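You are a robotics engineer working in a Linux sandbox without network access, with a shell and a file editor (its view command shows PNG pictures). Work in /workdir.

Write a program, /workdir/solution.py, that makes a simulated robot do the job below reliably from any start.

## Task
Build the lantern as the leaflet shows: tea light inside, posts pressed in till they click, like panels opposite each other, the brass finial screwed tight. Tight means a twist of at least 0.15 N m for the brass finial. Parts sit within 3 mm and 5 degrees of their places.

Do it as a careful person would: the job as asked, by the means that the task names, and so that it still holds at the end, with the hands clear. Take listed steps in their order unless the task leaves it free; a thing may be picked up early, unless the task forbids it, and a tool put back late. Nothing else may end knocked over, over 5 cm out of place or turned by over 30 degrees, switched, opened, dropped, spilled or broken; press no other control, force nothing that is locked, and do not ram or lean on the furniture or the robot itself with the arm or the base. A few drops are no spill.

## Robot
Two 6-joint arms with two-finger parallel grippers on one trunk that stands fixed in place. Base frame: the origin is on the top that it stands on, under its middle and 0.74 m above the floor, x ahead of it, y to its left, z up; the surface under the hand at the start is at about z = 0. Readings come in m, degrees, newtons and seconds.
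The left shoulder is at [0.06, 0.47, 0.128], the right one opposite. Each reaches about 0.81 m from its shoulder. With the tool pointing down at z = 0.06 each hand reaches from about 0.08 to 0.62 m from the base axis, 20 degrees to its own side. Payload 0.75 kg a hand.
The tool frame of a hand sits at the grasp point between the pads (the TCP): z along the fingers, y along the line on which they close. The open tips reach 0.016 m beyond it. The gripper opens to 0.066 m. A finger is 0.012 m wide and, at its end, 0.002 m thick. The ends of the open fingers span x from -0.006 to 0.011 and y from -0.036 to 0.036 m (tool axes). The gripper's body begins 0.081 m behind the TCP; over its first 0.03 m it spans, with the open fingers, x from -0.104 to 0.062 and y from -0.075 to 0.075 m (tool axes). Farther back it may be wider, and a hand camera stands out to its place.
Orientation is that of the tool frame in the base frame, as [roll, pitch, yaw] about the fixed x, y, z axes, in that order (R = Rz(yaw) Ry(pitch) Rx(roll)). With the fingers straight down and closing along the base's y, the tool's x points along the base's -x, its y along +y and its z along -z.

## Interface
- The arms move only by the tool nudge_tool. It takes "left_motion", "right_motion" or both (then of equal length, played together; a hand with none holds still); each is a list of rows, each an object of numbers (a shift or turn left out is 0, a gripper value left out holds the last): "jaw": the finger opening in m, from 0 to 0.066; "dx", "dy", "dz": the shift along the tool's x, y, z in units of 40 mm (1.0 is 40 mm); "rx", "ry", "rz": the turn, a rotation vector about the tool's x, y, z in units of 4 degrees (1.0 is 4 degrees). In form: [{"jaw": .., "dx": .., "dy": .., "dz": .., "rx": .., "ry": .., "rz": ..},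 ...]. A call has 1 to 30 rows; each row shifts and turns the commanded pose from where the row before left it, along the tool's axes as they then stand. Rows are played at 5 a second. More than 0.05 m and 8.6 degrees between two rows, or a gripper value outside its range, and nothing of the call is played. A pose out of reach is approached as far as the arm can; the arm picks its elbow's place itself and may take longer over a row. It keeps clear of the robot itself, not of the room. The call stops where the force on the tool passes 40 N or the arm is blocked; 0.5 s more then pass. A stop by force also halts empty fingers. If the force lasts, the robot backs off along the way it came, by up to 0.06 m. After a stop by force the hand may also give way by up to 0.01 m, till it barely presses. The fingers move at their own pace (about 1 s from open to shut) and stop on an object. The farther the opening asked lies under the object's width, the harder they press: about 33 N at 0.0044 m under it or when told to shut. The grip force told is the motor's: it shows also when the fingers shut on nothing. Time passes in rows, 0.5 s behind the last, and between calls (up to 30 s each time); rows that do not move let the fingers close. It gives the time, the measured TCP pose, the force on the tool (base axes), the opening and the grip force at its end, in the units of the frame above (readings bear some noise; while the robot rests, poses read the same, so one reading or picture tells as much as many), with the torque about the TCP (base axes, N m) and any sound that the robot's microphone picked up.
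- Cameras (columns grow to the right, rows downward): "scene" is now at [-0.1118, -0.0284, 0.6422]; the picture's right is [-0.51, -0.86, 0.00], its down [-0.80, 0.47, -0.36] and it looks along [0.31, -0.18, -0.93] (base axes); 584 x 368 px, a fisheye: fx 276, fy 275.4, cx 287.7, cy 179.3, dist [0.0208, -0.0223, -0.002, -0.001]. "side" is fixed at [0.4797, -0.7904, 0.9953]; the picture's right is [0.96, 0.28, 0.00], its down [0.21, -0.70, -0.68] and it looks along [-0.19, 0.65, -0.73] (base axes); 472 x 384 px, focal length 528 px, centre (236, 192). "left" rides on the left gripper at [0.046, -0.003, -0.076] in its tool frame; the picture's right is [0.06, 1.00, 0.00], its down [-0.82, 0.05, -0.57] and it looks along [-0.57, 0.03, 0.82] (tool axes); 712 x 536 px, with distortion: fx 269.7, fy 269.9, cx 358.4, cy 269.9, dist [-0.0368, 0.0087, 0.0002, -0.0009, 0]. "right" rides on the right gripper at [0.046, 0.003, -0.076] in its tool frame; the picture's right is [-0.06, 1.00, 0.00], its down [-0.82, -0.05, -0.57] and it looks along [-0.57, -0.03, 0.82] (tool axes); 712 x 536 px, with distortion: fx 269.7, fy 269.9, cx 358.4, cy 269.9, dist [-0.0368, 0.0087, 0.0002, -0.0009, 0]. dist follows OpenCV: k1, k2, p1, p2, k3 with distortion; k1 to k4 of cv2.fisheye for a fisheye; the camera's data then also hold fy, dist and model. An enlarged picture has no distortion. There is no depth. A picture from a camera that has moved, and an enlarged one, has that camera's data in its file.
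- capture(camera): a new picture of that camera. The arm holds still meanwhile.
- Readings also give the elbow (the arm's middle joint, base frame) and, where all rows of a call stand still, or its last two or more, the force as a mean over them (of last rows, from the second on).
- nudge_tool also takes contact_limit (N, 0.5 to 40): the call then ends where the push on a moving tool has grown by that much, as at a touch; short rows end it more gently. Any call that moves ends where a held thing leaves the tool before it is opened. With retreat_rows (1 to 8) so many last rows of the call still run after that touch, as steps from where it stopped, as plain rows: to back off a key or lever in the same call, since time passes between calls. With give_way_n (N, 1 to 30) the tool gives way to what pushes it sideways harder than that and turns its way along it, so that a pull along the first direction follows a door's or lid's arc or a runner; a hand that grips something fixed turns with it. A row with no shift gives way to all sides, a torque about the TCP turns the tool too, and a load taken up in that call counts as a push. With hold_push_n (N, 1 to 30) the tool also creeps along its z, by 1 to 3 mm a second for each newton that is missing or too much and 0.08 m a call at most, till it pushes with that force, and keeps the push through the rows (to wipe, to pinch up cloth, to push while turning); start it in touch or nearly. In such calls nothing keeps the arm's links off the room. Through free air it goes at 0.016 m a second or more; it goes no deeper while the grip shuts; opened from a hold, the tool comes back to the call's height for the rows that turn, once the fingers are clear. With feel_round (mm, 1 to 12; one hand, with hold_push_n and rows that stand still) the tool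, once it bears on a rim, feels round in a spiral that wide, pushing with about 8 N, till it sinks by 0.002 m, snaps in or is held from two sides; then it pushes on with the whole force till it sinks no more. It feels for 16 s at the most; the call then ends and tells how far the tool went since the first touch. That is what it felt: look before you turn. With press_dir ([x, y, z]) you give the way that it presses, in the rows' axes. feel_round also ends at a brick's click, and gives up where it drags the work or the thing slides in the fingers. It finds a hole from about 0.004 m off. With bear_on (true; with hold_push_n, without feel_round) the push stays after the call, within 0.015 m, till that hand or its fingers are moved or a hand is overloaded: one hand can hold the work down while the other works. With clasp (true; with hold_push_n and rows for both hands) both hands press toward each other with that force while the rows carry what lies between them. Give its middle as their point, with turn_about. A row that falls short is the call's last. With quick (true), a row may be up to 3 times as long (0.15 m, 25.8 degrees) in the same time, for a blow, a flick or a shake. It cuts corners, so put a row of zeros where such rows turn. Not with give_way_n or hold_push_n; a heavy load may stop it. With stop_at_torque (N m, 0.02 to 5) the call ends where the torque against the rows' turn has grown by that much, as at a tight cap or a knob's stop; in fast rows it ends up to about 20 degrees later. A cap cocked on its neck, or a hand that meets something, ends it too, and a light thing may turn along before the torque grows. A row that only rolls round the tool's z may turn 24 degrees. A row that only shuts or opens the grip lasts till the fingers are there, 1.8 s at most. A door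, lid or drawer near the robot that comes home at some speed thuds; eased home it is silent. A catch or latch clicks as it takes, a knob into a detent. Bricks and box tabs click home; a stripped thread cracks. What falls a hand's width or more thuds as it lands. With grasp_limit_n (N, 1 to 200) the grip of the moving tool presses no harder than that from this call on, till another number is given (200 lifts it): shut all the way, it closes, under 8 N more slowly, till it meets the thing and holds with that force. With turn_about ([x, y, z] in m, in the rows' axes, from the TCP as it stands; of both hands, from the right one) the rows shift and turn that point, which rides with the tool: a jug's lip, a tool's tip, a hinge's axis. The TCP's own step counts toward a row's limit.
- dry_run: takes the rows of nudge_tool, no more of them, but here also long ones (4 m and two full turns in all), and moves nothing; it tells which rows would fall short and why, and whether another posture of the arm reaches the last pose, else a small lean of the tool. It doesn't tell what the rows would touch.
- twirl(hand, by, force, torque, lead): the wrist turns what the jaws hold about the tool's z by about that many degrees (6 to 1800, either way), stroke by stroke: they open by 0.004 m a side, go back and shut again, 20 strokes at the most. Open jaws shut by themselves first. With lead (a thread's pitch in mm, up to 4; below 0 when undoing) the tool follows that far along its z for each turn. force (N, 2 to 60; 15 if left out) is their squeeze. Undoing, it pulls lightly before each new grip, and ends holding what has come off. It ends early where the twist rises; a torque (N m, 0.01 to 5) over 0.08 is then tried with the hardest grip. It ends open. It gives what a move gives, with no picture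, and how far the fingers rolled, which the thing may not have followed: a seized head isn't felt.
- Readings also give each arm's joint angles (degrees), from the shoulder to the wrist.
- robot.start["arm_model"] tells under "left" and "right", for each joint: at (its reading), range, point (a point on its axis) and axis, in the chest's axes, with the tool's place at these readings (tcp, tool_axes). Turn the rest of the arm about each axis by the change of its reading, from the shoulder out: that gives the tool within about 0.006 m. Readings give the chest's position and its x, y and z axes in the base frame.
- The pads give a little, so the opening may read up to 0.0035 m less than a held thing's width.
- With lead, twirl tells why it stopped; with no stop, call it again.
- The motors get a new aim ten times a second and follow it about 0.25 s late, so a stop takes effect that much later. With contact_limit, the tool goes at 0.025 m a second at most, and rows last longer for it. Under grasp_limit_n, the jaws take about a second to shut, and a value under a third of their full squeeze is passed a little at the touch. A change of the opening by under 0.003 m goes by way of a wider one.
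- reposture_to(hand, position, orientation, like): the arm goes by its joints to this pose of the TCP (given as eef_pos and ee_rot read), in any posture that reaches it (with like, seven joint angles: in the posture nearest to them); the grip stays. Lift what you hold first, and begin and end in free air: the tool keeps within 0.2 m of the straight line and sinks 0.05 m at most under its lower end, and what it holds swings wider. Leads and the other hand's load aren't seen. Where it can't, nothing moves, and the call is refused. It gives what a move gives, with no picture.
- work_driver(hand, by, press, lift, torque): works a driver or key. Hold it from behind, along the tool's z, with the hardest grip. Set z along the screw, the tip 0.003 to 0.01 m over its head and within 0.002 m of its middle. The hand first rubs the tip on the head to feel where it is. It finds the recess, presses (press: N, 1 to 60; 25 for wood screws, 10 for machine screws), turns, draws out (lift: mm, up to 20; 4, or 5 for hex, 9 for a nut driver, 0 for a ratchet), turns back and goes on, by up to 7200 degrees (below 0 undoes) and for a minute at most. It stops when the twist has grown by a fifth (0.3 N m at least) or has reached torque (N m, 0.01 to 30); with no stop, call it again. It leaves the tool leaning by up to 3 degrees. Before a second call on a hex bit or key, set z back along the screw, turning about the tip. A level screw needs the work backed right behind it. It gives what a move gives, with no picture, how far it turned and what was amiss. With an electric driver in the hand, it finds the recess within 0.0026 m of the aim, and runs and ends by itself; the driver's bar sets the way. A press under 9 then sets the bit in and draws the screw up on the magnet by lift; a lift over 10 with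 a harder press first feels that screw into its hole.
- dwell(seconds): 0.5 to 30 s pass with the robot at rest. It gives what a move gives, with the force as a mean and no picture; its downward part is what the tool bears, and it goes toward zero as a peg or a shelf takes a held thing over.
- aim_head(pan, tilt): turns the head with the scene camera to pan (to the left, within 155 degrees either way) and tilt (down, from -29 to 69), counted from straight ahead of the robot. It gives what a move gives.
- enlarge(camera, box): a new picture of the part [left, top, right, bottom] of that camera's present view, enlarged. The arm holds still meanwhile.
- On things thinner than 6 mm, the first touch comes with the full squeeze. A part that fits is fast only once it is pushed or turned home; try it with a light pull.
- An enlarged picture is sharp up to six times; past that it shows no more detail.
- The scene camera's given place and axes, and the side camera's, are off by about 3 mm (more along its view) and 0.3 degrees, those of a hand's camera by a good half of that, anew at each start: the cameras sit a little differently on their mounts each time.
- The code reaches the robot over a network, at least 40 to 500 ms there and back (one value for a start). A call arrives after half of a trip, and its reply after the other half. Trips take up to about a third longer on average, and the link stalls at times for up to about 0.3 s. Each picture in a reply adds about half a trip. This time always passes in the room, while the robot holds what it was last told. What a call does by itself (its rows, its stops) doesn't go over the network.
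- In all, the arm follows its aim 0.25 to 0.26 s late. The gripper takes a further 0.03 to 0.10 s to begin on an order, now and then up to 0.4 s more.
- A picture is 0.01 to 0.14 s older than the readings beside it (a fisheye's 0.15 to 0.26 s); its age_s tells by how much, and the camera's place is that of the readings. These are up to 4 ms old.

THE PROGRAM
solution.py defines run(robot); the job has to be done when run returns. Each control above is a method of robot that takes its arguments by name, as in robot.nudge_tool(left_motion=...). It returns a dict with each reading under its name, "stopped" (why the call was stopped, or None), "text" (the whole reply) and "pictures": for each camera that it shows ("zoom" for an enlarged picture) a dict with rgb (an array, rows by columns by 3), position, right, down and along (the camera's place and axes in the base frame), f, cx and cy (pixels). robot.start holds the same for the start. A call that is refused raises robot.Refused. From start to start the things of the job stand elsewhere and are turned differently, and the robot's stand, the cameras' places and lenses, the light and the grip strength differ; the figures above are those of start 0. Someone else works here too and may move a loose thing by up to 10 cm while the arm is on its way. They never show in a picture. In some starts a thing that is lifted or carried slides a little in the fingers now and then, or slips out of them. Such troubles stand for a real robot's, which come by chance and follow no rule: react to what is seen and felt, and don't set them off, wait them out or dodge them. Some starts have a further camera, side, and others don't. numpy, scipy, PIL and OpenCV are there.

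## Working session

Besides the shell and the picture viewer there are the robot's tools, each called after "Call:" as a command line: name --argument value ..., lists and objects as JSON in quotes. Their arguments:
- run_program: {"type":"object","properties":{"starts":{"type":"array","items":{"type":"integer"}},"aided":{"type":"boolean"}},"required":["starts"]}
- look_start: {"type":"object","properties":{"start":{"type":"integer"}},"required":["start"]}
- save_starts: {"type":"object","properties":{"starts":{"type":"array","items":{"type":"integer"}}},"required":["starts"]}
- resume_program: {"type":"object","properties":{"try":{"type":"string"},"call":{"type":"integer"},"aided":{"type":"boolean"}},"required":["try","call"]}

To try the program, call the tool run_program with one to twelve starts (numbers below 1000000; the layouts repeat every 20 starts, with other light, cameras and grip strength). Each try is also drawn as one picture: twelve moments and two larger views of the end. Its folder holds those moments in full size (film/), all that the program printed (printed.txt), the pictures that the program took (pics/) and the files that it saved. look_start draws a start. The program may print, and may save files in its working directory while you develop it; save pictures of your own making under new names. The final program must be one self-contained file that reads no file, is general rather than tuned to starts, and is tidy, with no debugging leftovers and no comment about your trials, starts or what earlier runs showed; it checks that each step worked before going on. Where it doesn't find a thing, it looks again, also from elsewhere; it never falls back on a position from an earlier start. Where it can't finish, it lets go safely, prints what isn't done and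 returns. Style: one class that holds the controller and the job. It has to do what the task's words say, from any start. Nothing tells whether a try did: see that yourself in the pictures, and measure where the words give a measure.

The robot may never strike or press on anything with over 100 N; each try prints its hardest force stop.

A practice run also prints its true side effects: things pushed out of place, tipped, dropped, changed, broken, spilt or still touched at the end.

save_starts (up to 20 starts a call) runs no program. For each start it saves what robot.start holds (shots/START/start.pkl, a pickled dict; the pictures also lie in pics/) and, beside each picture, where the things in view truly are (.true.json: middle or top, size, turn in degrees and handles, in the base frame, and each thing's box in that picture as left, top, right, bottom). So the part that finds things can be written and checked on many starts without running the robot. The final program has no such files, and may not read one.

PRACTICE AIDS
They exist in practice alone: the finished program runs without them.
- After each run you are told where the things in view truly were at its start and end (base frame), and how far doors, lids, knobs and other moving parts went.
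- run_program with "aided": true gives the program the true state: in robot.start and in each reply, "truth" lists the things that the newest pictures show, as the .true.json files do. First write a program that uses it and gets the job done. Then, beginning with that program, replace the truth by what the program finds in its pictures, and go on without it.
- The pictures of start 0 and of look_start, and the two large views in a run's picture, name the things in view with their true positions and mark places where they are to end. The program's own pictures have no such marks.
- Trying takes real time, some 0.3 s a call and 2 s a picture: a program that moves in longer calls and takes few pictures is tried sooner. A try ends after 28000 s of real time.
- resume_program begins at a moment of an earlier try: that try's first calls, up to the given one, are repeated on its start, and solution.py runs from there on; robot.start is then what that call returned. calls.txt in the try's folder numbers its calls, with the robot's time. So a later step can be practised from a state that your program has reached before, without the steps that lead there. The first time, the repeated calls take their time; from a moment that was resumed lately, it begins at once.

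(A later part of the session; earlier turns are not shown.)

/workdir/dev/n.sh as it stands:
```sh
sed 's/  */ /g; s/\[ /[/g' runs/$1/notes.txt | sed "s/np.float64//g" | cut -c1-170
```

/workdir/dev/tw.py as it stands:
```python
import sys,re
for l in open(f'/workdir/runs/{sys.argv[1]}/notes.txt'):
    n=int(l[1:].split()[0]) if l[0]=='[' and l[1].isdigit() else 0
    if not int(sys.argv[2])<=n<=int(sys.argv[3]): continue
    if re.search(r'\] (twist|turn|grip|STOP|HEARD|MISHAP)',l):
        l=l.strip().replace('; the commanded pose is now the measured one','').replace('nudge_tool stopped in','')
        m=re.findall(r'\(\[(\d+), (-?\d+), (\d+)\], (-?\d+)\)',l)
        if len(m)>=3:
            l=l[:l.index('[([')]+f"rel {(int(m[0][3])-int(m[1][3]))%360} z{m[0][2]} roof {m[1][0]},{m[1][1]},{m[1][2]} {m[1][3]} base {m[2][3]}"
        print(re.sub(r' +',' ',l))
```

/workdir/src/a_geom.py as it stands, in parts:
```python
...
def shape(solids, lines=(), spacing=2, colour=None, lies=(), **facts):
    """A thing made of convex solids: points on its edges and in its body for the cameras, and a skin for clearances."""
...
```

```bash
cd /workdir; python3 dev/tw.py 030_start200 446 900 | awk '!/twist/ || NR%3==0' | cut -c1-150 | head -120; sh dev/n.sh 030_start200 | grep -E "^\[(35[7-9]|36[0-5]|44[6-9]|45[0-9]) " | cut -c1-150
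```

```text
[453 993s] gripped [-0.2 0.9 -1.1 0.2 -0.3 -0. ] 0.0212
[471 1024s] grip [-0.1 0. -0.2 0.2 -0. 0.1] 0.023
[474 1028s] turn 99 [-0.1 0.8 22.1] 0.023 [4.0, 7.7, 9.9] [-0.2, 0.06, 0.18] rel 239 z206 roof 265,-43,164 90 base -90
[477 1032s] turn 200 [ 0.3 0.5 21.9] 0.023 [-1.1, -3.5, 2.8] [0.01, -0.04, 0.1] rel 139 z205 roof 265,-43,164 90 base -90
[480 1036s] turn 300 [ 0.2 0.6 21.9] 0.0229 [-0.2, -1.3, 6.5] [-0.08, -0.04, 0.11] rel 40 z205 roof 265,-42,165 90 base -90
[491 1053s] grip [ 1.5 0.3 -0.6 -0. -0.3 0.2] 0.022
[494 1057s] turn 400 [ 0.8 -1.2 21.5] 0.022 [0.2, -0.4, 2.7] [0.02, -0.07, 0.17] rel 306 z205 roof 265,-42,165 89 base -90
[497 1062s] turn 500 [-1.4 -1.4 21.2] 0.0218 [0.5, 2.0, 2.8] [-0.05, 0.14, 0.14] rel 208 z205 roof 266,-44,165 89 base -90
[500 1066s] turn 600 [-1.7 -0.6 21.1] 0.0216 [-0.3, -0.9, 1.2] [0.23, -0.2, 0.16] rel 112 z205 roof 263,-47,165 89 base -90
[509 1080s] grip [ 1.1 0.2 -0.9 -0.1 -0.1 -0.3] 0.0214
[512 1085s] turn 700 [ 0.9 0.5 21.3] 0.0214 [3.4, 4.7, 5.4] [-0.1, -0.04, 0.1] rel 8 z205 roof 264,-43,165 89 base -90
[515 1089s] turn 800 [ 0. 0.7 20.7] 0.0214 [-2.3, -3.7, 0.7] [0.22, 0.03, 0.15] rel 268 z204 roof 267,-44,165 89 base -90
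[518 1093s] turn 900 [ 0. 2. 20.5] 0.0214 [4.8, 7.6, 6.0] [-0.16, 0.23, 0.13] rel 169 z204 roof 265,-46,165 89 base -90
[529 1110s] grip [ 0.4 -0.5 -3.2 -0.4 0.1 -0.1] 0.023
[530 1110s] HEARD snap
[531 1114s] HEARD pop
[532 1114s] turn 1000 [ 0.1 -0.9 18.9] 0.023 [1.4, 2.6, 4.1] [-0.03, -0.02, 0.14] rel 70 z203 roof 266,-45,165 89 base -90
[535 1119s] turn 1100 [-0.2 -1.1 18.5] 0.023 [-0.8, -2.2, 0.2] [0.19, -0.15, 0.13] rel 330 z203 roof 265,-45,165 89 base -90
[538 1123s] turn 1200 [-0.1 -0.6 18.2] 0.023 [0.5, 1.5, 2.1] [0.11, -0.19, 0.13] rel 231 z203 roof 266,-45,165 89 base -90
[546 1134s] grip [ 0.7 0.6 -0.6 0.2 -0.1 -0.1] 0.0218
[549 1138s] turn 1300 [ 1. 0.5 21.8] 0.0218 [4.0, 7.0, 7.7] [-0.19, 0.03, 0.1] rel 133 z202 roof 266,-43,165 89 base -90
[552 1143s] turn 1400 [ 0.7 0.7 21.5] 0.0216 [1.8, 6.6, 5.9] [-0.21, -0.07, 0.12] rel 35 z202 roof 267,-44,165 89 base -90
[555 1150s] turn 1472 [ 0.4 1. 21.1] 0.0216 [1.1, 2.8, 2.3] [-0.02, 0.16, 0.17] rel 324 z202 roof 266,-45,165 89 base -90
[558 1154s] turn 1502 [ 0.2 1.6 21.2] 0.0216 [3.2, 4.9, 5.3] [-0.21, -0.06, 0.12] rel 295 z202 roof 266,-44,165 89 base -90
[567 1168s] grip [ 1.1 -0. 0. -0.1 -0.1 0.1] 0.0227
[570 1176s] turn 1574 [ 0.9 -0.4 22.2] 0.0217 [-1.6, -1.9, 3.4] [0.06, -0.11, 0.09] rel 214 z202 roof 265,-43,165 89 base -90
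[571 1177s] HEARD snap
[572 1184s] HEARD pop
[573 1184s] turn 1647 [-1. -0.3 22.2] 0.0216 [0.4, 2.1, 6.1] [-0.23, 0.04, 0.15] rel 142 z201 roof 266,-42,165 89 base -90
[575 1192s] HEARD snap
[576 1192s] turn 1719 [-2.3 0.2 21.9] 0.0216 [-3.0, -6.4, 0.4] [0.22, -0.24, 0.12] rel 68 z201 roof 266,-44,165 90 base -90
[578 1200s] HEARD pop
[579 1200s] turn 1792 [-2.5 0.6 21.7] 0.0216 [-2.1, -3.6, 1.5] [0.11, -0.1, 0.15] rel 357 z201 roof 264,-46,165 89 base -90
[582 1203s] turn 1804 [-2.4 0.7 21.7] 0.0216 [0.0, -1.4, 3.0] [0.06, -0.03, 0.14] rel 345 z201 roof 264,-46,165 89 base -90
[591 1217s] grip [ 0.8 0.8 -0.8 -0.1 -0.2 0. ] 0.0228
[594 1225s] turn 1876 [ 0.6 0.1 21.3] 0.0228 [3.9, 7.1, 8.5] [-0.3, 0.03, 0.12] rel 274 z201 roof 265,-44,164 89 base -90
[597 1233s] turn 1949 [-0.2 -0.7 21.4] 0.0228 [0.6, 0.6, 4.3] [-0.04, 0.21, 0.11] rel 202 z201 roof 266,-44,165 89 base -90
[600 1241s] turn 2021 [-1.1 0. 21. ] 0.0228 [-0.1, 0.1, 1.9] [0.17, -0.21, 0.09] rel 130 z200 roof 265,-45,165 89 base -90
[603 1248s] turn 2094 [-1.5 0.1 20.9] 0.0228 [0.0, 0.7, 2.7] [0.16, -0.19, 0.13] rel 57 z200 roof 264,-46,165 89 base -90
[606 1252s] turn 2106 [-1.3 0.5 20.8] 0.0228 [-0.8, -0.1, 1.4] [0.16, -0.17, 0.15] rel 46 z200 roof 264,-45,165 89 base -90
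[617 1269s] grip [ 0.7 0.3 1.2 -0.1 -0.2 0.1] 0.0224
[620 1279s] turn 2179 [ 0.3 -0.5 23.4] 0.0225 [-0.6, -0.6, 3.9] [-0.06, 0.11, 0.27] rel 338 z200 roof 265,-44,165 88 base -90
[622 1284s] STOP row 8 (right hand): the torque grew by the amount asked
[623 1284s] turn 2195 [-0.2 -0.7 23.4] 0.0222 [2.2, 2.0, 1.8] [-0.23, 0.22, -0.07] rel 328 z200 roof 265,-46,165 88 base -90
[625 1285s] twist 0.03 -62.4 [0.17, -0.01, -0.03] rel 328 z200 roof 265,-46,165 89 base -90
[631 1288s] twist 0.17 -58.6 [-0.08, 0.07, 0.23] rel 326 z200 roof 264,-47,165 89 base -90
[637 1290s] twist 0.17 -54.4 [-0.02, 0.13, 0.35] rel 325 z200 roof 265,-47,165 88 base -90
[643 1293s] twist 0.2 -50.1 [0.23, -0.16, 0.33] rel 325 z200 roof 265,-47,165 88 base -90
[649 1296s] twist 0.19 -46.1 [0.06, 0.01, 0.22] rel 324 z200 roof 266,-46,165 87 base -91
[655 1298s] twist 0.2 -41.9 [-0.16, 0.01, 0.37] rel 324 z200 roof 266,-46,165 86 base -91
[661 1301s] twist 0.12 -37.2 [-0.11, -0.03, 0.13] rel 324 z200 roof 266,-45,164 88 base -91
[664 1303s] HEARD snap
[665 1303s] twist 0.22 -34.7 [0.06, -0.31, 0.48] rel 323 z200 roof 266,-46,165 87 base -91
[671 1306s] twist 0.27 -31.1 [0.11, -0.12, 0.6] rel 321 z200 roof 266,-46,165 86 base -91
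[676 1310s] STOP row 3 (right hand): the torque grew by the amount asked
[677 1310s] turn 2205 [ 1.2 -5.4 21. ] 0.022 [1.7, 2.8, 0.3] [-0.1, 0.13, -0.1] rel 317 z200 roof 266,-46,165 88 base -91
[678 1311s] HEARD snap
[681 1312s] twist 0.2 -27.5 [0.12, -0.06, 0.25] rel 317 z200 roof 266,-46,164 87 base -91
[686 1314s] HEARD snap
[691 1316s] twist 0.18 -20.9 [-0.03, -0.1, 0.2] rel 314 z200 roof 267,-47,165 86 base -92
[697 1319s] twist 0.24 -17.3 [0.18, -0.18, 0.39] rel 313 z200 roof 268,-48,165 84 base -94
[703 1322s] twist 0.21 -13.4 [0.1, 0.21, 0.56] rel 311 z200 roof 268,-49,165 83 base -95
[709 1324s] twist 0.26 -10.1 [0.19, -0.09, 0.5] rel 310 z200 roof 268,-49,165 82 base -96
[715 1327s] twist 0.22 -6.3 [0.14, -0.1, 0.29] rel 310 z200 roof 268,-48,165 81 base -96
[721 1330s] twist 0.2 -2.5 [-0.22, 0.06, 0.46] rel 310 z200 roof 267,-47,165 81 base -97
[726 1332s] HEARD pop
[730 1335s] STOP row 3 (right hand): the torque grew by the amount asked
[731 1335s] turn 2215 [-2. -8.1 21. ] 0.0202 [-0.5, 0.0, -0.4] [-0.11, 0.11, -0.13] rel 309 z200 roof 268,-46,165 83 base -98
[737 1338s] twist 0.15 7.5 [0.16, -0.08, 0.22] rel 309 z200 roof 268,-47,164 81 base -98
[743 1341s] twist 0.18 11.6 [0.11, 0.04, 0.37] rel 309 z200 roof 268,-48,165 78 base -100
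[744 1342s] HEARD pop
[747 1343s] twist 0.3 14.0 [0.32, 0.01, 0.39] rel 308 z200 roof 268,-48,165 77 base -101
[753 1345s] twist 0.27 17.2 [-0.11, 0.04, 0.52] rel 307 z200 roof 267,-49,165 76 base -103
[754 1346s] HEARD pop
[757 1347s] twist 0.28 19.7 [0.08, -0.08, 0.31] rel 307 z200 roof 268,-49,165 75 base -104
[762 1350s] HEARD snap, snap
[764 1351s] HEARD pop, pop
[765 1351s] twist 0.27 25.0 [0.22, -0.18, 0.27] rel 308 z200 roof 269,-49,165 74 base -104
[771 1354s] twist 0.15 29.3 [-0.11, 0.11, 0.25] rel 307 z200 roof 269,-48,165 75 base -104
[777 1356s] twist 0.14 33.8 [0.23, 0.09, 0.17] rel 307 z200 roof 270,-49,165 76 base -104
[784 1362s] STOP row 4 (right hand): the held thing left the tool
[785 1362s] turn 2225 [ -8.8 -10.4 22.3] 0.0 [0.2, 2.3, 2.2] [-0.12, 0.09, -0.09] rel 308 z200 roof 272,-49,165 76 base -104
[789 1364s] twist 0.15 47.1 [0.12, -0.15, 0.12] rel 308 z200 roof 270,-49,165 76 base -104
[795 1366s] twist 0.12 51.5 [0.09, 0.03, 0.14] rel 308 z200 roof 270,-49,165 76 base -104
[801 1369s] twist 0.13 56.0 [0.19, -0.07, 0.11] rel 307 z200 roof 270,-50,165 76 base -104
[807 1372s] twist 0.12 60.4 [0.21, 0.01, 0.15] rel 307 z200 roof 270,-50,165 76 base -104
[813 1375s] twist 0.2 64.4 [0.01, -0.06, 0.11] rel 307 z200 roof 270,-50,165 76 base -104
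[819 1378s] twist 0.17 68.9 [-0.02, -0.04, 0.09] rel 308 z200 roof 272,-50,165 76 base -104
[825 1380s] twist 0.19 73.3 [0.15, -0.03, 0.13] rel 308 z200 roof 272,-50,165 76 base -104
[831 1383s] twist 0.1 78.1 [-0.14, -0.03, 0.14] rel 308 z200 roof 272,-49,165 76 base -104
[839 1394s] turn 2293 [-10.9 -15.4 17.8] 0.0 [4.5, 12.7, 6.5] [-0.1, -0.04, 0.1] rel 308 z201 roof 272,-50,165 76 base -104
[850 1412s] grip [-4.7 1.4 15.6 1.5 -0.8 0.6] 0.0001
[850 1412s] MISHAP the finial is not where it was
[357 660s] fit finial [-126.9 -37.5 0.2 -0.1 0.2 -3. ] d [-0.2 -0.1 -0. -0. -0. 0. ] 0.3 0.97 153 
[357 660s] PLAN finial right [-127.5 -37.8 19.2 -180. 0.2 27. ] 2.4
[359 670s] fit finial [-126.6 -37.4 0.2 -0. 0.1 -5.1] d [0. -0. 0. 0. -0.1 -2.1] 0.23 0.97 170 **
[360 670s] fit finial [-126.7 -37.3 0.2 -0.2 0.3 -5.1] d [-0. 0.1 -0. -0.1 0.1 -2.1] 0.23 0.97 315 **
[364 684s] SEARCH finial 2 [-126.6 -37.3 0. -0.1 0.3 -1.4] 0.34 0.97 291 True
[364 684s] MISHAP the finial has moved
[365 684s] fit finial [-126.6 -37.5 0. -0.1 0.3 -1.4] d [0. -0.2 0. 0. 0. 0. ] 0.33 0.97 152 
[365 684s] PLAN finial right [-127.4 -37.8 19. -179.9 0.3 28.6] 2.4
[446 970s] fit finial [-126.6 -37.5 0. -0.1 0.3 -1.4] d [0. -0.2 0. 0. 0. -0. ] 0.32 0.97 153 
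[446 970s] PLAN finial right [-127.4 -37.8 19. -179.9 0.3 28.6] 2.4
[449 987s] fit finial [-126.8 -37.4 0. -0.1 0.2 -4. ] d [-0.2 -0. 0. 0. -0.1 -2.6] 0.24 0.95 170 **
[450 987s] fit finial [-126.8 -37.3 0.1 -0.1 0.3 -4. ] d [-0.1 0. 0. -0. -0. -2.6] 0.24 0.93 245 
[452 992s] near [0.1 0.7 -0.6] [0.1 -0.3 -0.1]
[453 993s] gripped [-0.2 0.9 -1.1 0.2 -0.3 -0. ] 0.0212
[458 1003s] fit finial [-2.2 0.1 203.7 0. -1.2 -120.1] d [-0.2 -1. 0.1 -1.3 0.2 -0.2] 0.26 0.93 133 
[458 1003s] fit finial [-2.4 -0.5 205.6 -1.2 0.8 -120.1] d [-0.4 -1.5 2. 1.1 0.3 -0.2] 0.26 0.92 136 
[458 1003s] fit finial [-2.4 -0.6 206.2 -1.5 1.4 -120.2] d [-0.4 -1.7 2.7 1.7 0.2 -0.3] 0.27 0.92 138 
[458 1003s] fit roof [-0.7 1.7 135.8 -0. -0. 0.1] d [0.2 0. -0.4 0. 0. 0.1] 0.44 0.94 201 
[459 1007s] near [0.3 1.5 -0.8] [-0.2 0.1 0.1]
```

```bash
cd /workdir; python3 - <<'E'
import pickle,numpy as np
for run,a,b in(('030_start208',508,830),('030_start200',604,760)):
    L=pickle.load(open(f'runs/{run}/log.pkl','rb'))
    print(run,set(str(e['r'].get('heard')) for e in L))
    last=None;k=0
    for e in L[a:b]:
        r=e['r']
        if e['name']=='capture':
            T={t['name']:t for t in r['truth']}
            if last is None: print(T['brass finial']); print(T['black roof step'])
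            ro=T['lantern roof']; f=lambda n:(np.round((np.array(T[n]['centre'])-ro['centre'])*1000,1).tolist(),round((T[n]['yaw']-ro['yaw'])%360,1),np.round(np.array(T[n]['size'])*1000,1).tolist()[2]) if n in T else None
            s=(f('brass finial'),f('black roof step'),f('copper roof step'))
            k+=1
            h='left' if '208' in run else 'right'
            if k%4==0: print(e['n'],s,r[h+'_wrist_torque'][2],r[h+'_grip_force'],r[h+'_width'])
            last=s
E
```

```text
030_start208 {'pop, pop', 'snap', 'None', 'pop'}
{'name': 'brass finial', 'centre': [0.265, 0.056, 0.2], 'size': [0.024, 0.024, 0.036], 'yaw': 123.0, 'tilt': 0, 'foot_top_z': [0.182, 0.218]}
{'name': 'black roof step', 'centre': [0.265, 0.056, 0.176], 'size': [0.028, 0.028, 0.012], 'yaw': -91.0, 'tilt': 0, 'foot_top_z': [0.17, 0.182]}Traceback (most recent call last):
  File "<stdin>", line 15, in <module>
KeyError: 'left_wrist_torque'
```

```bash
cd /workdir; cat > dev/tw2.py <<'E'
import pickle,numpy as np,sys
run,a,b,h,every=sys.argv[1],int(sys.argv[2]),int(sys.argv[3]),sys.argv[4],int(sys.argv[5])
L=pickle.load(open(f'runs/{run}/log.pkl','rb')); k=0; R={}
for e in L[a:b]:
    r=e['r']; R.update(r)
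    if e['name']=='capture':
        T={t['name']:t for t in r['truth']}
        ro=T['lantern roof']; f=lambda n:' '.join(str(v) for v in (*np.round((np.array(T[n]['centre'])-ro['centre'])*1000).astype(int),'y',int((T[n]['yaw']-ro['yaw'])%360),'t',T[n]['tilt'])) if n in T else None
        k+=1
        if k%every==0: print(e['n'],'|',f('brass finial'),'|',f('black roof step'),'|',f('copper roof step'),'|',ro['tilt'],R[h+'_wrist_torque'][2],R[h+'_grip_force'],R[h+'_width'],R[h+'_wrist_force'])
E
python3 dev/tw2.py 030_start208 508 830 left 4; echo; python3 dev/tw2.py 030_start200 604 760 right 5
```

```text
527 | 0 0 35 y 210 t 0 | 0 0 11 y 90 t 0 | 0 0 -1 y 90 t 0 | 0 0.1 31.3 0.022 [1.1, -3.0, 8.1]
535 | 0 0 35 y 207 t 0 | 0 0 11 y 89 t 0 | 0 0 -1 y 89 t 0 | 0 0.33 31.3 0.0218 [1.2, -3.5, 8.7]
543 | 0 0 35 y 207 t 0 | 0 0 11 y 89 t 0 | 0 0 -1 y 89 t 0 | 0 0.34 31.2 0.0223 [0.5, -2.2, 9.6]
551 | 0 0 35 y 206 t 0 | 0 -1 11 y 89 t 0 | 0 0 -1 y 89 t 0 | 0 0.46 31.5 0.0224 [-5.8, 7.1, 3.4]
559 | 0 0 35 y 202 t 0 | 0 0 11 y 90 t 0 | 0 0 -1 y 90 t 0 | 0 0.53 30.8 0.0224 [0.7, -5.4, 10.9]
567 | 0 0 35 y 200 t 0 | 0 0 11 y 90 t 0 | 1 0 -1 y 90 t 0 | 0 0.27 30.6 0.0218 [-1.0, -0.6, 9.3]
575 | 0 0 35 y 200 t 0 | 0 -1 11 y 90 t 0 | 0 0 -1 y 90 t 0 | 0 0.19 31.2 0.0214 [0.1, -0.9, 8.6]
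585 | 0 0 35 y 200 t 0 | 0 0 11 y 89 t 0 | 0 0 -1 y 90 t 0 | 0 0.43 30.9 0.021 [-1.8, 1.9, 7.5]
593 | 0 0 36 y 199 t 0 | 0 -1 12 y 89 t 0 | 1 0 0 y 89 t 0 | 0 0.14 30.9 0.0204 [2.9, -6.6, 11.6]
601 | 0 0 35 y 198 t 0 | 0 0 11 y 90 t 0 | 1 0 -1 y 90 t 0 | 0 0.32 31.0 0.0204 [-3.0, 7.5, 4.1]
609 | 0 0 35 y 197 t 0 | 0 0 11 y 90 t 0 | 0 0 -1 y 90 t 0 | 0 0.4 30.9 0.0206 [-4.8, 7.4, 3.6]
617 | 0 0 36 y 196 t 0 | 0 0 12 y 89 t 0 | 0 0 0 y 89 t 0 | 0 0.16 31.2 0.019 [-4.5, 8.4, 2.7]
625 | 0 0 35 y 196 t 0 | 0 -1 11 y 89 t 0 | 0 0 -1 y 89 t 0 | 0 0.24 30.6 0.0184 [0.7, 2.0, 8.4]
635 | -1 -1 36 y 197 t 1 | -1 0 12 y 90 t 1 | 0 0 0 y 90 t 1 | 1 0.04 24.3 0.0002 [1.2, 0.2, 6.2]
643 | 0 -1 36 y 196 t 1 | -1 -1 12 y 89 t 1 | 0 0 0 y 89 t 1 | 1 0.14 24.6 0.0002 [0.0, 1.9, 3.3]
651 | 0 -1 36 y 197 t 1 | 0 -1 12 y 90 t 1 | 1 0 0 y 90 t 1 | 1 0.15 24.2 0.0002 [-0.9, 4.3, 2.7]
659 | 0 0 36 y 196 t 1 | 0 0 12 y 89 t 1 | 0 0 0 y 89 t 1 | 1 0.11 24.7 0.0002 [2.0, -2.3, 5.8]
667 | 0 0 36 y 196 t 1 | 0 0 12 y 89 t 1 | 1 0 0 y 89 t 1 | 1 0.11 24.3 0.0002 [-0.6, 3.4, 1.7]
675 | 0 0 36 y 196 t 1 | 0 0 12 y 89 t 1 | 0 0 0 y 89 t 1 | 1 0.1 24.1 0.0002 [3.3, -3.0, 6.0]
683 | 0 -1 36 y 196 t 1 | 0 -1 12 y 89 t 1 | 0 0 0 y 90 t 1 | 1 0.12 24.2 0.0002 [-1.7, 4.9, 1.5]
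706 | 0 0 35 y 197 t 1 | 0 0 11 y 90 t 1 | 1 0 -1 y 90 t 1 | 1 0.08 31.0 0.0214 [2.2, -6.2, 13.4]
714 | -1 0 35 y 196 t 1 | 0 0 11 y 89 t 1 | 0 0 -1 y 89 t 1 | 1 0.47 30.8 0.0217 [-6.0, 7.2, 4.5]
722 | -1 0 35 y 191 t 1 | -1 -1 11 y 90 t 1 | 0 0 -1 y 90 t 1 | 1 0.25 31.0 0.022 [3.1, -6.6, 13.8]
730 | -1 0 35 y 184 t 1 | -1 -1 11 y 89 t 1 | 0 0 -1 y 89 t 1 | 1 0.23 30.5 0.0216 [2.0, -6.2, 13.4]
738 | -1 0 35 y 179 t 1 | -1 0 11 y 89 t 1 | 0 0 -1 y 89 t 1 | 1 0.23 30.9 0.0216 [-3.3, 2.3, 7.0]
746 | -1 0 35 y 173 t 1 | -1 0 11 y 90 t 1 | 0 0 -1 y 90 t 1 | 1 0.24 31.7 0.0216 [-3.5, 2.0, 7.2]
754 | -1 0 35 y 167 t 1 | -1 0 11 y 89 t 1 | 0 0 -1 y 90 t 1 | 1 0.22 30.6 0.0216 [-2.4, 1.9, 6.7]
765 | -1 0 35 y 41 t 1 | -1 0 11 y 88 t 1 | 0 0 -1 y 89 t 1 | 1 0.34 31.0 0.0216 [3.0, -7.1, 14.3]
773 | -1 0 34 y 37 t 1 | -1 0 11 y 89 t 1 | 0 0 -1 y 89 t 1 | 1 0.35 30.9 0.0216 [-1.4, 0.9, 9.2]
781 | -1 0 34 y 32 t 1 | -1 0 11 y 88 t 1 | 0 0 -1 y 89 t 1 | 1 0.36 30.7 0.0216 [3.2, -7.4, 13.9]
789 | -1 0 34 y 27 t 1 | 0 0 11 y 88 t 1 | 0 0 -1 y 89 t 1 | 1 0.41 31.4 0.0216 [-4.6, 5.3, 4.7]
797 | -1 0 34 y 23 t 1 | 0 0 11 y 88 t 1 | 0 0 -1 y 88 t 1 | 1 0.33 30.8 0.022 [-3.8, 5.3, 5.7]
805 | -1 0 34 y 21 t 1 | 0 0 10 y 88 t 1 | 0 0 -1 y 88 t 1 | 1 0.42 30.6 0.0215 [3.6, -7.3, 13.7]
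815 | -1 1 35 y 20 t 1 | 0 0 11 y 88 t 1 | 1 0 -1 y 88 t 1 | 1 -0.18 30.5 0.0212 [3.1, -2.9, 2.2]
823 | -1 0 34 y 20 t 1 | 0 -1 10 y 88 t 1 | 0 0 -1 y 88 t 1 | 1 0.4 31.0 0.0208 [-0.3, -0.5, 9.7]

627 | 0 0 35 y 328 t 0 | 0 0 11 y 90 t 0 | 0 1 -1 y 180 t 0 | 0 0.21 32.8 0.0222 [4.3, 11.7, 11.7]
637 | 0 0 35 y 325 t 0 | 0 -1 11 y 90 t 0 | 0 0 -1 y 180 t 0 | 0 0.35 33.2 0.0223 [2.3, 5.7, 7.9]
647 | 0 0 35 y 325 t 0 | 0 0 11 y 90 t 0 | 0 0 -1 y 180 t 0 | 0 0.23 33.2 0.0221 [1.2, 2.6, 6.2]
657 | 0 0 35 y 324 t 0 | 0 -1 11 y 89 t 0 | 0 0 -1 y 180 t 0 | 0 0.21 33.1 0.0223 [1.0, 1.0, 4.7]
667 | 0 0 35 y 322 t 0 | 0 0 11 y 89 t 0 | 0 0 -1 y 179 t 0 | 0 0.25 33.3 0.0222 [1.6, 2.4, 5.7]
679 | 0 0 35 y 317 t 0 | 0 -1 11 y 89 t 0 | 0 0 -1 y 180 t 0 | 0 -0.08 33.2 0.022 [4.5, 12.6, 11.6]
689 | 0 0 35 y 315 t 0 | 0 0 11 y 90 t 0 | 0 1 -1 y 180 t 0 | 0 0.37 33.3 0.022 [3.5, 6.6, 9.5]
699 | 0 0 35 y 313 t 0 | 0 0 11 y 90 t 0 | 0 0 -1 y 180 t 0 | 0 0.31 33.0 0.0217 [-0.7, -1.6, 5.4]
709 | 0 0 35 y 310 t 0 | 0 0 11 y 89 t 0 | 0 0 -1 y 180 t 0 | 0 0.5 32.9 0.0217 [-2.2, -6.2, 3.6]
719 | 0 0 35 y 309 t 0 | -1 0 11 y 89 t 0 | 0 0 -1 y 180 t 0 | 0 0.36 33.3 0.0214 [-5.3, -10.9, 0.6]
731 | 0 0 35 y 309 t 0 | 0 -1 11 y 89 t 0 | 0 0 -1 y 179 t 0 | 0 -0.13 33.1 0.0202 [-0.5, 0.0, -0.4]
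741 | 0 0 35 y 309 t 0 | 0 -1 11 y 89 t 0 | 0 0 -1 y 180 t 0 | 0 0.36 33.4 0.0203 [4.2, 9.0, 9.9]
751 | 0 0 35 y 308 t 0 | 0 -1 11 y 89 t 0 | 0 0 -1 y 180 t 0 | 0 0.24 33.1 0.0203 [-4.1, -5.6, 3.9]
```

```bash
cd /workdir; export OMP_NUM_THREADS=1; cat dev/dv.py; cat runs/030_start201/pics/005_scene.json; python3 -c "
import cv2,numpy as np
a=cv2.imread('runs/030_start201/pics/005_scene.png'); b=cv2.imread('start0/pics/000_side.png'); c=cv2.imread('runs/030_start201/pics/007_zoom.png'); print(a.shape,b.shape,c.shape)
h=500
cv2.imwrite('out/a.png',np.hstack([cv2.resize(i,(i.shape[1]*h//i.shape[0],h)) for i in(a,b)]))"
```

```text
def draw(view,items,scale=1.0,crop=None):
    im=(255*(view.rgb/255)**0.7).astype(np.uint8); pts=[]
    for form,frame in items:
        eye=view.lens[:3,3]; le=carry(inverse(frame),eye)
        fc=np.einsum("nkj,nj->nk",form.faces,unit(le-form.points)); cr=(form.faces[:,0]*form.faces[:,1]).sum(1)
        k=(fc.max(1)>0)&((fc.min(1)<0)|(cr<0.6)|(cr>0.9999)); P=carry(frame,form.points)
        k&=in_sight(form.points,le,form.solids)&in_sight(P,eye,view.screens)&within(view,pixels(view,P)); pts.append(pixels(view,P[k]))
    pts=np.concatenate(pts); lo=np.zeros(2,int)
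    if crop and len(pts):
        lo=np.maximum(pts.min(0)-20,0).astype(int); hi=(pts.max(0)+20).astype(int); im=im[lo[1]:hi[1],lo[0]:hi[0]]; scale=crop/max(im.shape[:2])
    elif crop: scale=crop/max(im.shape[:2])
    im=cv2.resize(im,None,fx=scale,fy=scale,interpolation=cv2.INTER_CUBIC)
    for u in (pts-lo+0.5)*scale-0.5: cv2.circle(im,(int(u[0]*16),int(u[1]*16)),12,(255,0,255),-1,cv2.LINE_AA,4)
    if crop: im=np.pad(im[:crop,:crop],((0,max(0,crop-im.shape[0])),(0,max(0,crop-im.shape[1])),(0,0)))
    return im
def sheet(ims,cols,path):
    H=max(i.shape[0] for i in ims); W=max(i.shape[1] for i in ims)
    ims=[np.pad(i,((0,H-i.shape[0]),(0,W-i.shape[1]),(0,0))) for i in ims]; ims+=[ims[0]*0]*(-len(ims)%cols)
    cv2.imwrite(path,np.vstack([np.hstack(ims[i:i+cols]) for i in range(0,len(ims),cols)])[...,::-1])
def mm(T): return np.round(np.r_[T[:3,3]*1000,Rotation.from_matrix(T[:3,:3]).as_euler('xyz',degrees=True)],1)
def gmm(A,B): return np.round(gap(A,B)*[1e3,1e3,1e3,57.3,57.3,57.3],1)
np.set_printoptions(precision=2,suppress=True,linewidth=220)
{"position": [-0.0957, -0.0001, 0.6492], "right": [-0.0008, -1.0, 0.0], "down": [-0.8833, 0.0007, -0.4688], "along": [0.4688, -0.0004, -0.8833], "f": 276.0, "cx": 287.7, "cy": 179.3, "fy": 275.4, "dist": [0.0208, -0.0223, -0.002, -0.001], "model": "fisheye", "age_s": 0.251}(368, 584, 3) (384, 472, 3) (584, 584, 3)
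```

View /workdir/out/a.png

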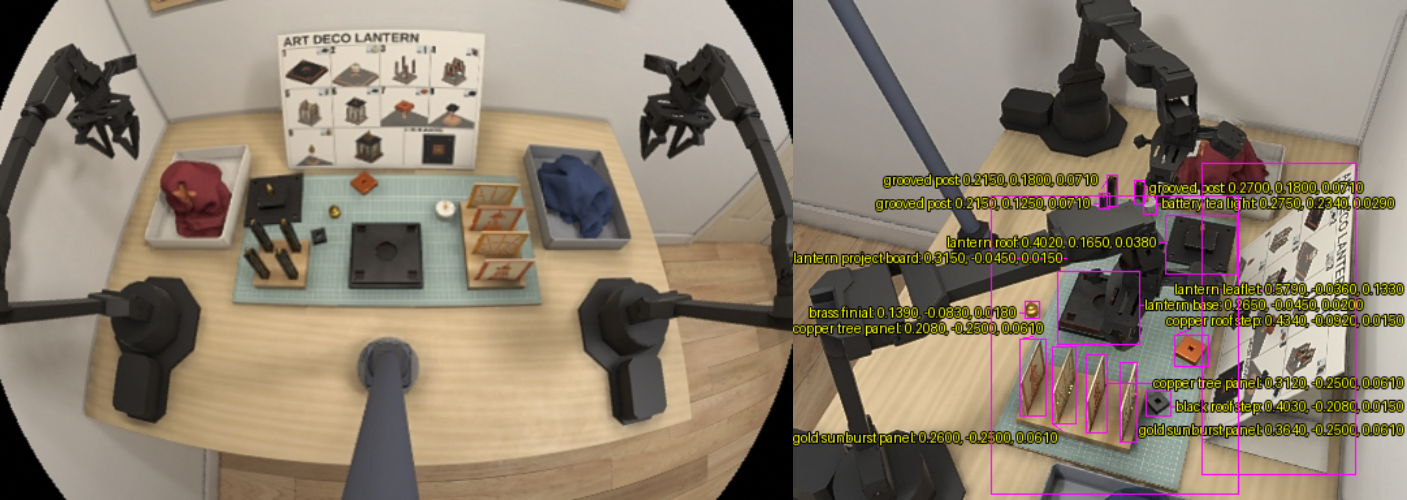

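```bash
cd /workdir; export OMP_NUM_THREADS=1; python3 - <<'E'
import json,numpy as np
c=json.load(open('start0/pics/000_side.json')); k=500/384; x0=584*500//368
for u,v in((968,212),(900,100),(842,0)):
    d=np.array(c['along'])+np.array(c['right'])*((u-x0)/k-c['cx'])/c['f']+np.array(c['down'])*(v/k-c['cy'])/c['f']
    p=np.array(c['position']); t=-p[1]/d[1]; print((p+t*d).round(3), 'px size',t/c['f']/k)
E
cat dev/truth.py; cat dev/pre.py
```

```text
[-0.003 -0.     0.135] px size 0.0018038268268003401
[-0.086  0.     0.359] px size 0.001588726043350437
[-0.14   0.     0.519] px size 0.0014338474551740296
NAMES={'battery tea light':'tea light','lantern roof':'roof','copper roof step':'copper step','black roof step':'black step','brass finial':'finial'}
def true_parts(things):
    tr={t['name']:t for t in things}; b=np.array(tr['lantern base']['centre'])*[1,1,0]; P={}
    P['base']=pose(UP*MAT)
    for k,n in NAMES.items():
        t=tr[k]; c=np.array(t['centre'])-b; h=t['size'][2]; tilt=t.get('tilt',0)
        if tilt>45: R=pose(turn=(0,0,t['yaw']))@pose(turn=(0,tilt,0))
        elif tilt>3: R=pose(turn=(0,-tilt,0) if c[0]<-0.09 else (-tilt,0,0))@pose(turn=(0,0,t['yaw']))
        else: R=pose(turn=(0,0,t['yaw']))
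        P[n]=pose(c)@R@pose(UP*-h/2)
    for i,(a,y) in enumerate([(5,225),(-50,225),(5,170),(-50,170)]): P[f'post {i+1}']=pose(np.array([a,y,9])*MM)
    for n,a in zip(('tree panel 1','tree panel 2','sunburst panel 1','sunburst panel 2'),[-57,47,-5,99]): P[n]=pose(np.array([a,-205,9])*MM,(0,0,90))
    return b,P
def kind(n): return n.rstrip(' 1234')
import sys,pickle,glob,time
exec(''.join(open(f).read() for f in sorted(glob.glob('/workdir/src/*.py')))+'\n'+open('/workdir/dev/dv.py').read()+open('/workdir/dev/truth.py').read())
def survey(s):
    d=pickle.load(open(glob.glob(f'/workdir/runs/02[59]_start{s}/survey.pkl')[0],'rb')); return d
STARTS=[100,101,103,105,106,107,109,110,113,115,116,119,48,52,55]
def world(s,nv=9):
    views,_,stand=survey(s)[:3]; P=pickle.load(open('/workdir/out/poses.pkl','rb'))[s]; views=views[1:nv]
    x=Lantern(SimpleNamespace(start=pickle.load(open(f'/workdir/shots/{s%20}/start.pkl','rb')))); x.stand=stand; x.note=lambda *a: print('   ',*a)
    x.parts={n:new_part(kind(n),p if n[-1].isdigit() or n=='base' else None) for n,p in P.items()}; mat={}
    for v in views:
        v.screens=x.fixtures()+x.part_solids()+v.robot
        g=np.stack(np.meshgrid(np.arange(-0.09,0.19,0.008),np.arange(-0.28,0.28,0.008),[MAT+0.0005]),-1).reshape(-1,3)
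        m=mat.setdefault(v.camera,np.median(sample(np.log(cv2.GaussianBlur(v.rgb.astype(np.float32),(0,0),1)+8),pixels(v,g[shown(v,g)])[None])[0],0)); v.colours=colour_masks(v,m)
    return x,views,P
```

```bash
cd /workdir; export OMP_NUM_THREADS=1; python3 - <<'E'
import pickle,numpy as np
L=pickle.load(open('runs/030_start200/log.pkl','rb'))
for e in L[30:42]:
    r=e['r']
    if 'left_joint angles' in r: print(e['n'],e['name'],len(e['kw'].get('left_motion',[])),r['left_eef_pos'],r['left_ee_rot'],r['left_joint angles'],r['left_elbow'],r['left_wrist_force'],r.get('stopped'))
print(L[37]['r']['text'][:900])
print(np.round([[row.get(k,0) for k in('dx','dy','dz','rx','ry','rz')] for row in L[37]['kw']['left_motion']],2))
E
sh dev/n.sh 030_start200 | grep -E "^\[(3[1-9]|4[0-7]) " | cut -c1-150
```

```text
32 nudge_tool 18 [0.273, 0.2474, 0.0876] [-178.8, 14.6, 91.3] [38.5, -7.9, 0.0, 128.4, 15.2, 52.0, -59.0] [0.0736, 0.4585, 0.4325] [1.8, -0.6, 4.6] None
34 nudge_tool 4 [0.2757, 0.2397, 0.0539] [-178.4, 14.7, 91.9] [39.3, -2.6, 0.0, 130.2, 17.2, 45.0, -60.5] [0.096, 0.4381, 0.4316] [2.4, -0.5, 4.8] None
35 nudge_tool 6 [0.2773, 0.2375, 0.0415] [-178.2, 14.5, 91.9] [39.4, -0.3, 0.0, 130.5, 17.7, 42.9, -61.3] [0.1055, 0.4315, 0.426] [2.7, -0.3, 3.6] None
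36 nudge_tool 1 [0.2763, 0.2379, 0.0401] [-178.3, 14.4, 91.9] [39.5, -0.3, 0.0, 130.8, 17.7, 42.5, -61.2] [0.1055, 0.4315, 0.426] [3.2, 0.1, 4.4] None
37 nudge_tool 5 [0.2742, 0.239, 0.0581] [-177.9, 13.9, 92.2] [39.8, -2.8, 0.0, 129.4, 16.2, 46.7, -58.8] [0.0948, 0.4433, 0.4271] [0.4, 1.1, -6.0] None
38 nudge_tool 30 [0.2258, 0.3014, 0.2212] [-174.7, 12.7, 92.7] [34.3, -26.2, 0.0, 117.8, 13.3, 85.2, -54.4] [-0.0071, 0.5126, 0.4213] [2.2, -0.8, 2.2] stopped in row 18 (left hand): the arm was blocked (upper arm on something outside); the commanded pose is now the measured one
39 nudge_tool 3 [0.2242, 0.3036, 0.223] [-174.2, 12.0, 92.9] [34.3, -26.3, 0.0, 117.4, 13.1, 86.4, -54.1] [-0.0071, 0.5126, 0.4213] [-2.9, 3.0, -5.7] None
40 nudge_tool 25 [0.2672, -0.0412, 0.0702] [-179.8, 13.3, 121.4] [68.7, 33.9, 0.0, 71.3, -2.4, 61.6, 10.9] [0.1388, 0.2699, 0.3436] [1.5, -1.4, 3.3] None
clock: 90.5
left_eef_pos: [0.2258, 0.3014, 0.2212]
left_ee_rot: [-174.7, 12.7, 92.7]
left_wrist_force: [2.2, -0.8, 2.2]
left_wrist_torque: [0.04, -0.11, 0.09]
left_width: 0.0358
left_grip_force: 33.2
left_joint angles: [34.3, -26.2, 0.0, 117.8, 13.3, 85.2, -54.4]
left_elbow: [-0.0071, 0.5126, 0.4213]
right_eef_pos: [0.2774, -0.4512, 0.2776]
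right_ee_rot: [178.6, -0.2, -169.0]
right_wrist_force: [1.5, 0.4, -0.3]
right_wrist_torque: [0.03, 0.0, 0.05]
right_width: 0.066
right_grip_force: 0.0
right_joint angles: [3.7, -25.6, 0.0, 105.4, 1.4, 100.6, -7.1]
right_elbow: [-0.0142, -0.4769, 0.4225]
left joints allow a turn about the tool's z of: [120.0, -230.0]
the left upper arm leant on something, up to 43 N
chest position: [0.0, -0.0, 0.128]
chest axes: [[1.0, 0.0001, 0.0], [-0.0001, 1.0, 0.0], [0.0, 0.0, 1.0]]
head pan, tilt: [-12.0, 65.9]
hardest press of base, trunk or arm so far: 41 N
stop
[[ 0.03  0.02 -0.29  0.03 -0.02 -0.18]
 [-0.02 -0.03 -0.29  0.03 -0.05 -0.01]
 [-0.02 -0.05 -0.29  0.03 -0.04  0.  ]
 [-0.01 -0.05 -0.29  0.03 -0.04  0.  ]
 [-0.   -0.06 -0.3   0.02 -0.03  0.  ]
 [ 0.01 -0.07 -0.3   0.02 -0.02  0.  ]
 [ 0.02 -0.08 -0.3   0.01 -0.02  0.  ]
 [ 0.03 -0.09 -0.29  0.01 -0.01  0.  ]
 [ 0.03 -0.1  -0.29  0.01 -0.01  0.  ]
 [ 0.04 -0.11 -0.29  0.   -0.    0.  ]
 [ 0.05 -0.12 -0.29 -0.    0.    0.  ]
 [ 0.06 -0.12 -0.29 -0.01  0.01 -0.  ]
 [ 0.07 -0.13 -0.28 -0.01  0.01 -0.  ]
 [ 0.08 -0.14 -0.28 -0.02  0.02 -0.01]
 [ 0.09 -0.15 -0.27 -0.02  0.02 -0.01]
 [ 0.1  -0.16 -0.27 -0.02  0.03 -0.01]
 [ 0.1  -0.17 -0.26 -0.03  0.03 -0.01]
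 [ 0.11 -0.17 -0.26 -0.03  0.04 -0.02]
 [ 0.12 -0.18 -0.25 -0.03  0.04 -0.02]
 [ 0.13 -0.19 -0.25 -0.04  0.05 -0.02]
 [ 0.14 -0.2  -0.24 -0.04  0.05 -0.03]
 [-0.38  0.32  0.14  0.07  0.17 -0.29]
 [-0.34  0.28  0.09 -0.08  0.08 -0.41]
 [-0.36  0.26  0.12 -0.09  0.07 -0.4 ]
 [-0.38  0.23  0.14 -0.09  0.06 -0.39]
 [-0.4   0.2   0.17 -0.1   0.06 -0.38]
 [-0.41  0.17  0.2  -0.1   0.05 -0.37]
 [-0.42  0.14  0.22 -0.11  0.04 -0.36]
 [-0.43  0.1   0.25 -0.11  0.03 -0.35]
 [-0.43  0.06  0.27 -0.11  0.02 -0.34]]
[31 49s] fit roof [137.4 211. 9.2 -0. 0.1 1. ] d [0. 0. 0. 0. 0. 0.] 0.0 0.5 0 **
[31 49s] fit tea light [10.3 280.3 8.8 -0.1 -0.3 0.2] d [0. 0.1 0. -0. -0. 0. ] 0.37 0.82 104 
[31 49s] fit copper step [169.7 -46.8 9. -0.2 -0.4 72.1] d [0. 0. 0. 0. 0. 0.] 0.0 0.5 0 **
[31 49s] fit black step [138.7 -163.4 9.1 0.3 -0.1 53.6] d [-0.1 -0.2 -0. 0. 0. 0. ] 0.48 0.91 100 
[31 49s] fit finial [-126.7 -37.5 0.2 -0.1 0.2 -3. ] d [0. -0.1 0. 0. 0. -0. ] 0.33 0.97 153 
[31 49s] PLAN tea light left [10.1 281.6 41.3 179.6 15.1 90.1] 0.1
[33 79s] fit tea light [10.2 280.2 8.6 -0. -0.2 0.3] d [-0.1 0.1 -0.1 0.1 0.2 0.1] 0.35 0.74 127 
[35 82s] near [0.7 -0.2 -0.2] [-0. 0.1 -0.2]
[36 84s] gripped [-0.3 0.2 -1.5 0.1 -0. -0.2] 0.0358
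[38 90s] STOP nudge_tool stopped in row 18 (left hand): the arm was blocked (upper arm on something outside); the commanded pose is now the measured o
[38 90s] MISHAP the left arm was stopped: stopped in row 18 (left hand): the arm was blocked (upper arm on something outside); the commanded pose is n
[42 98s] fit tea light [0.1 -2.4 39.9 2.2 0.2 29.8] d [0.7 0.1 -0.8 1.5 1.4 0. ] 0.34 0.53 133 
[42 98s] fit base [0. 0.3 9. 0. -0. 0.1] d [-0.1 0.1 -0. 0. -0. 0. ] 0.42 0.82 296 
[43 101s] near [-0.4 0.8 -4.4] [0.5 0.1 -0. ]
[44 103s] near [1.4 0.8 -1.4] [0.1 0.2 0.1]
[45 105s] near [-0.6 0.4 -2. ] [0.1 0.2 0.1]
[46 106s] near [-1. 0.5 -1. ] [0.3 -0. -0. ]
[47 108s] TRY tea light 0.01 [-0.5 0.7 10.7 0.3 0. 0. ] [-0.5 -0.2 9.7 0. -0. -0. ] [2.5, -4.3, 2.5] blocked
```

```bash
cd /workdir; export OMP_NUM_THREADS=1; python3 - <<'E'
import json,numpy as np,cv2,glob
c=json.load(open('runs/030_start201/pics/005_scene.json')); k=500/368
K=np.array([[c['f'],0,c['cx']],[0,c['fy'],c['cy']],[0,0,1]])
for u,v in((168,120),(128,220),(85,410),(618,118),(690,418),(390,465)):
    n=cv2.fisheye.undistortPoints(np.array([[[u/k,v/k]]]),K,np.array(c['dist']))[0,0]
    d=np.array(c['along'])+np.array(c['right'])*n[0]+np.array(c['down'])*n[1]
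    p=np.array(c['position']); t=-p[2]/d[2]; print((p+t*d-[0.215,0.005,0]).round(3))
ims=[cv2.resize(cv2.imread(f'shots/{s}/pics/000_scene.png'),None,fx=0.6,fy=0.6) for s in range(0,20)]
cv2.imwrite('out/a.png',np.vstack([np.hstack(ims[i:i+4]) for i in range(0,20,4)]))
E
```

```text
[0.444 0.645 0.   ]
[0.1   0.638 0.   ]
[-0.364  0.64   0.   ]
[ 0.455 -0.678  0.   ]
[-0.377 -0.625  0.   ]
[-0.377 -0.004  0.   ]
```

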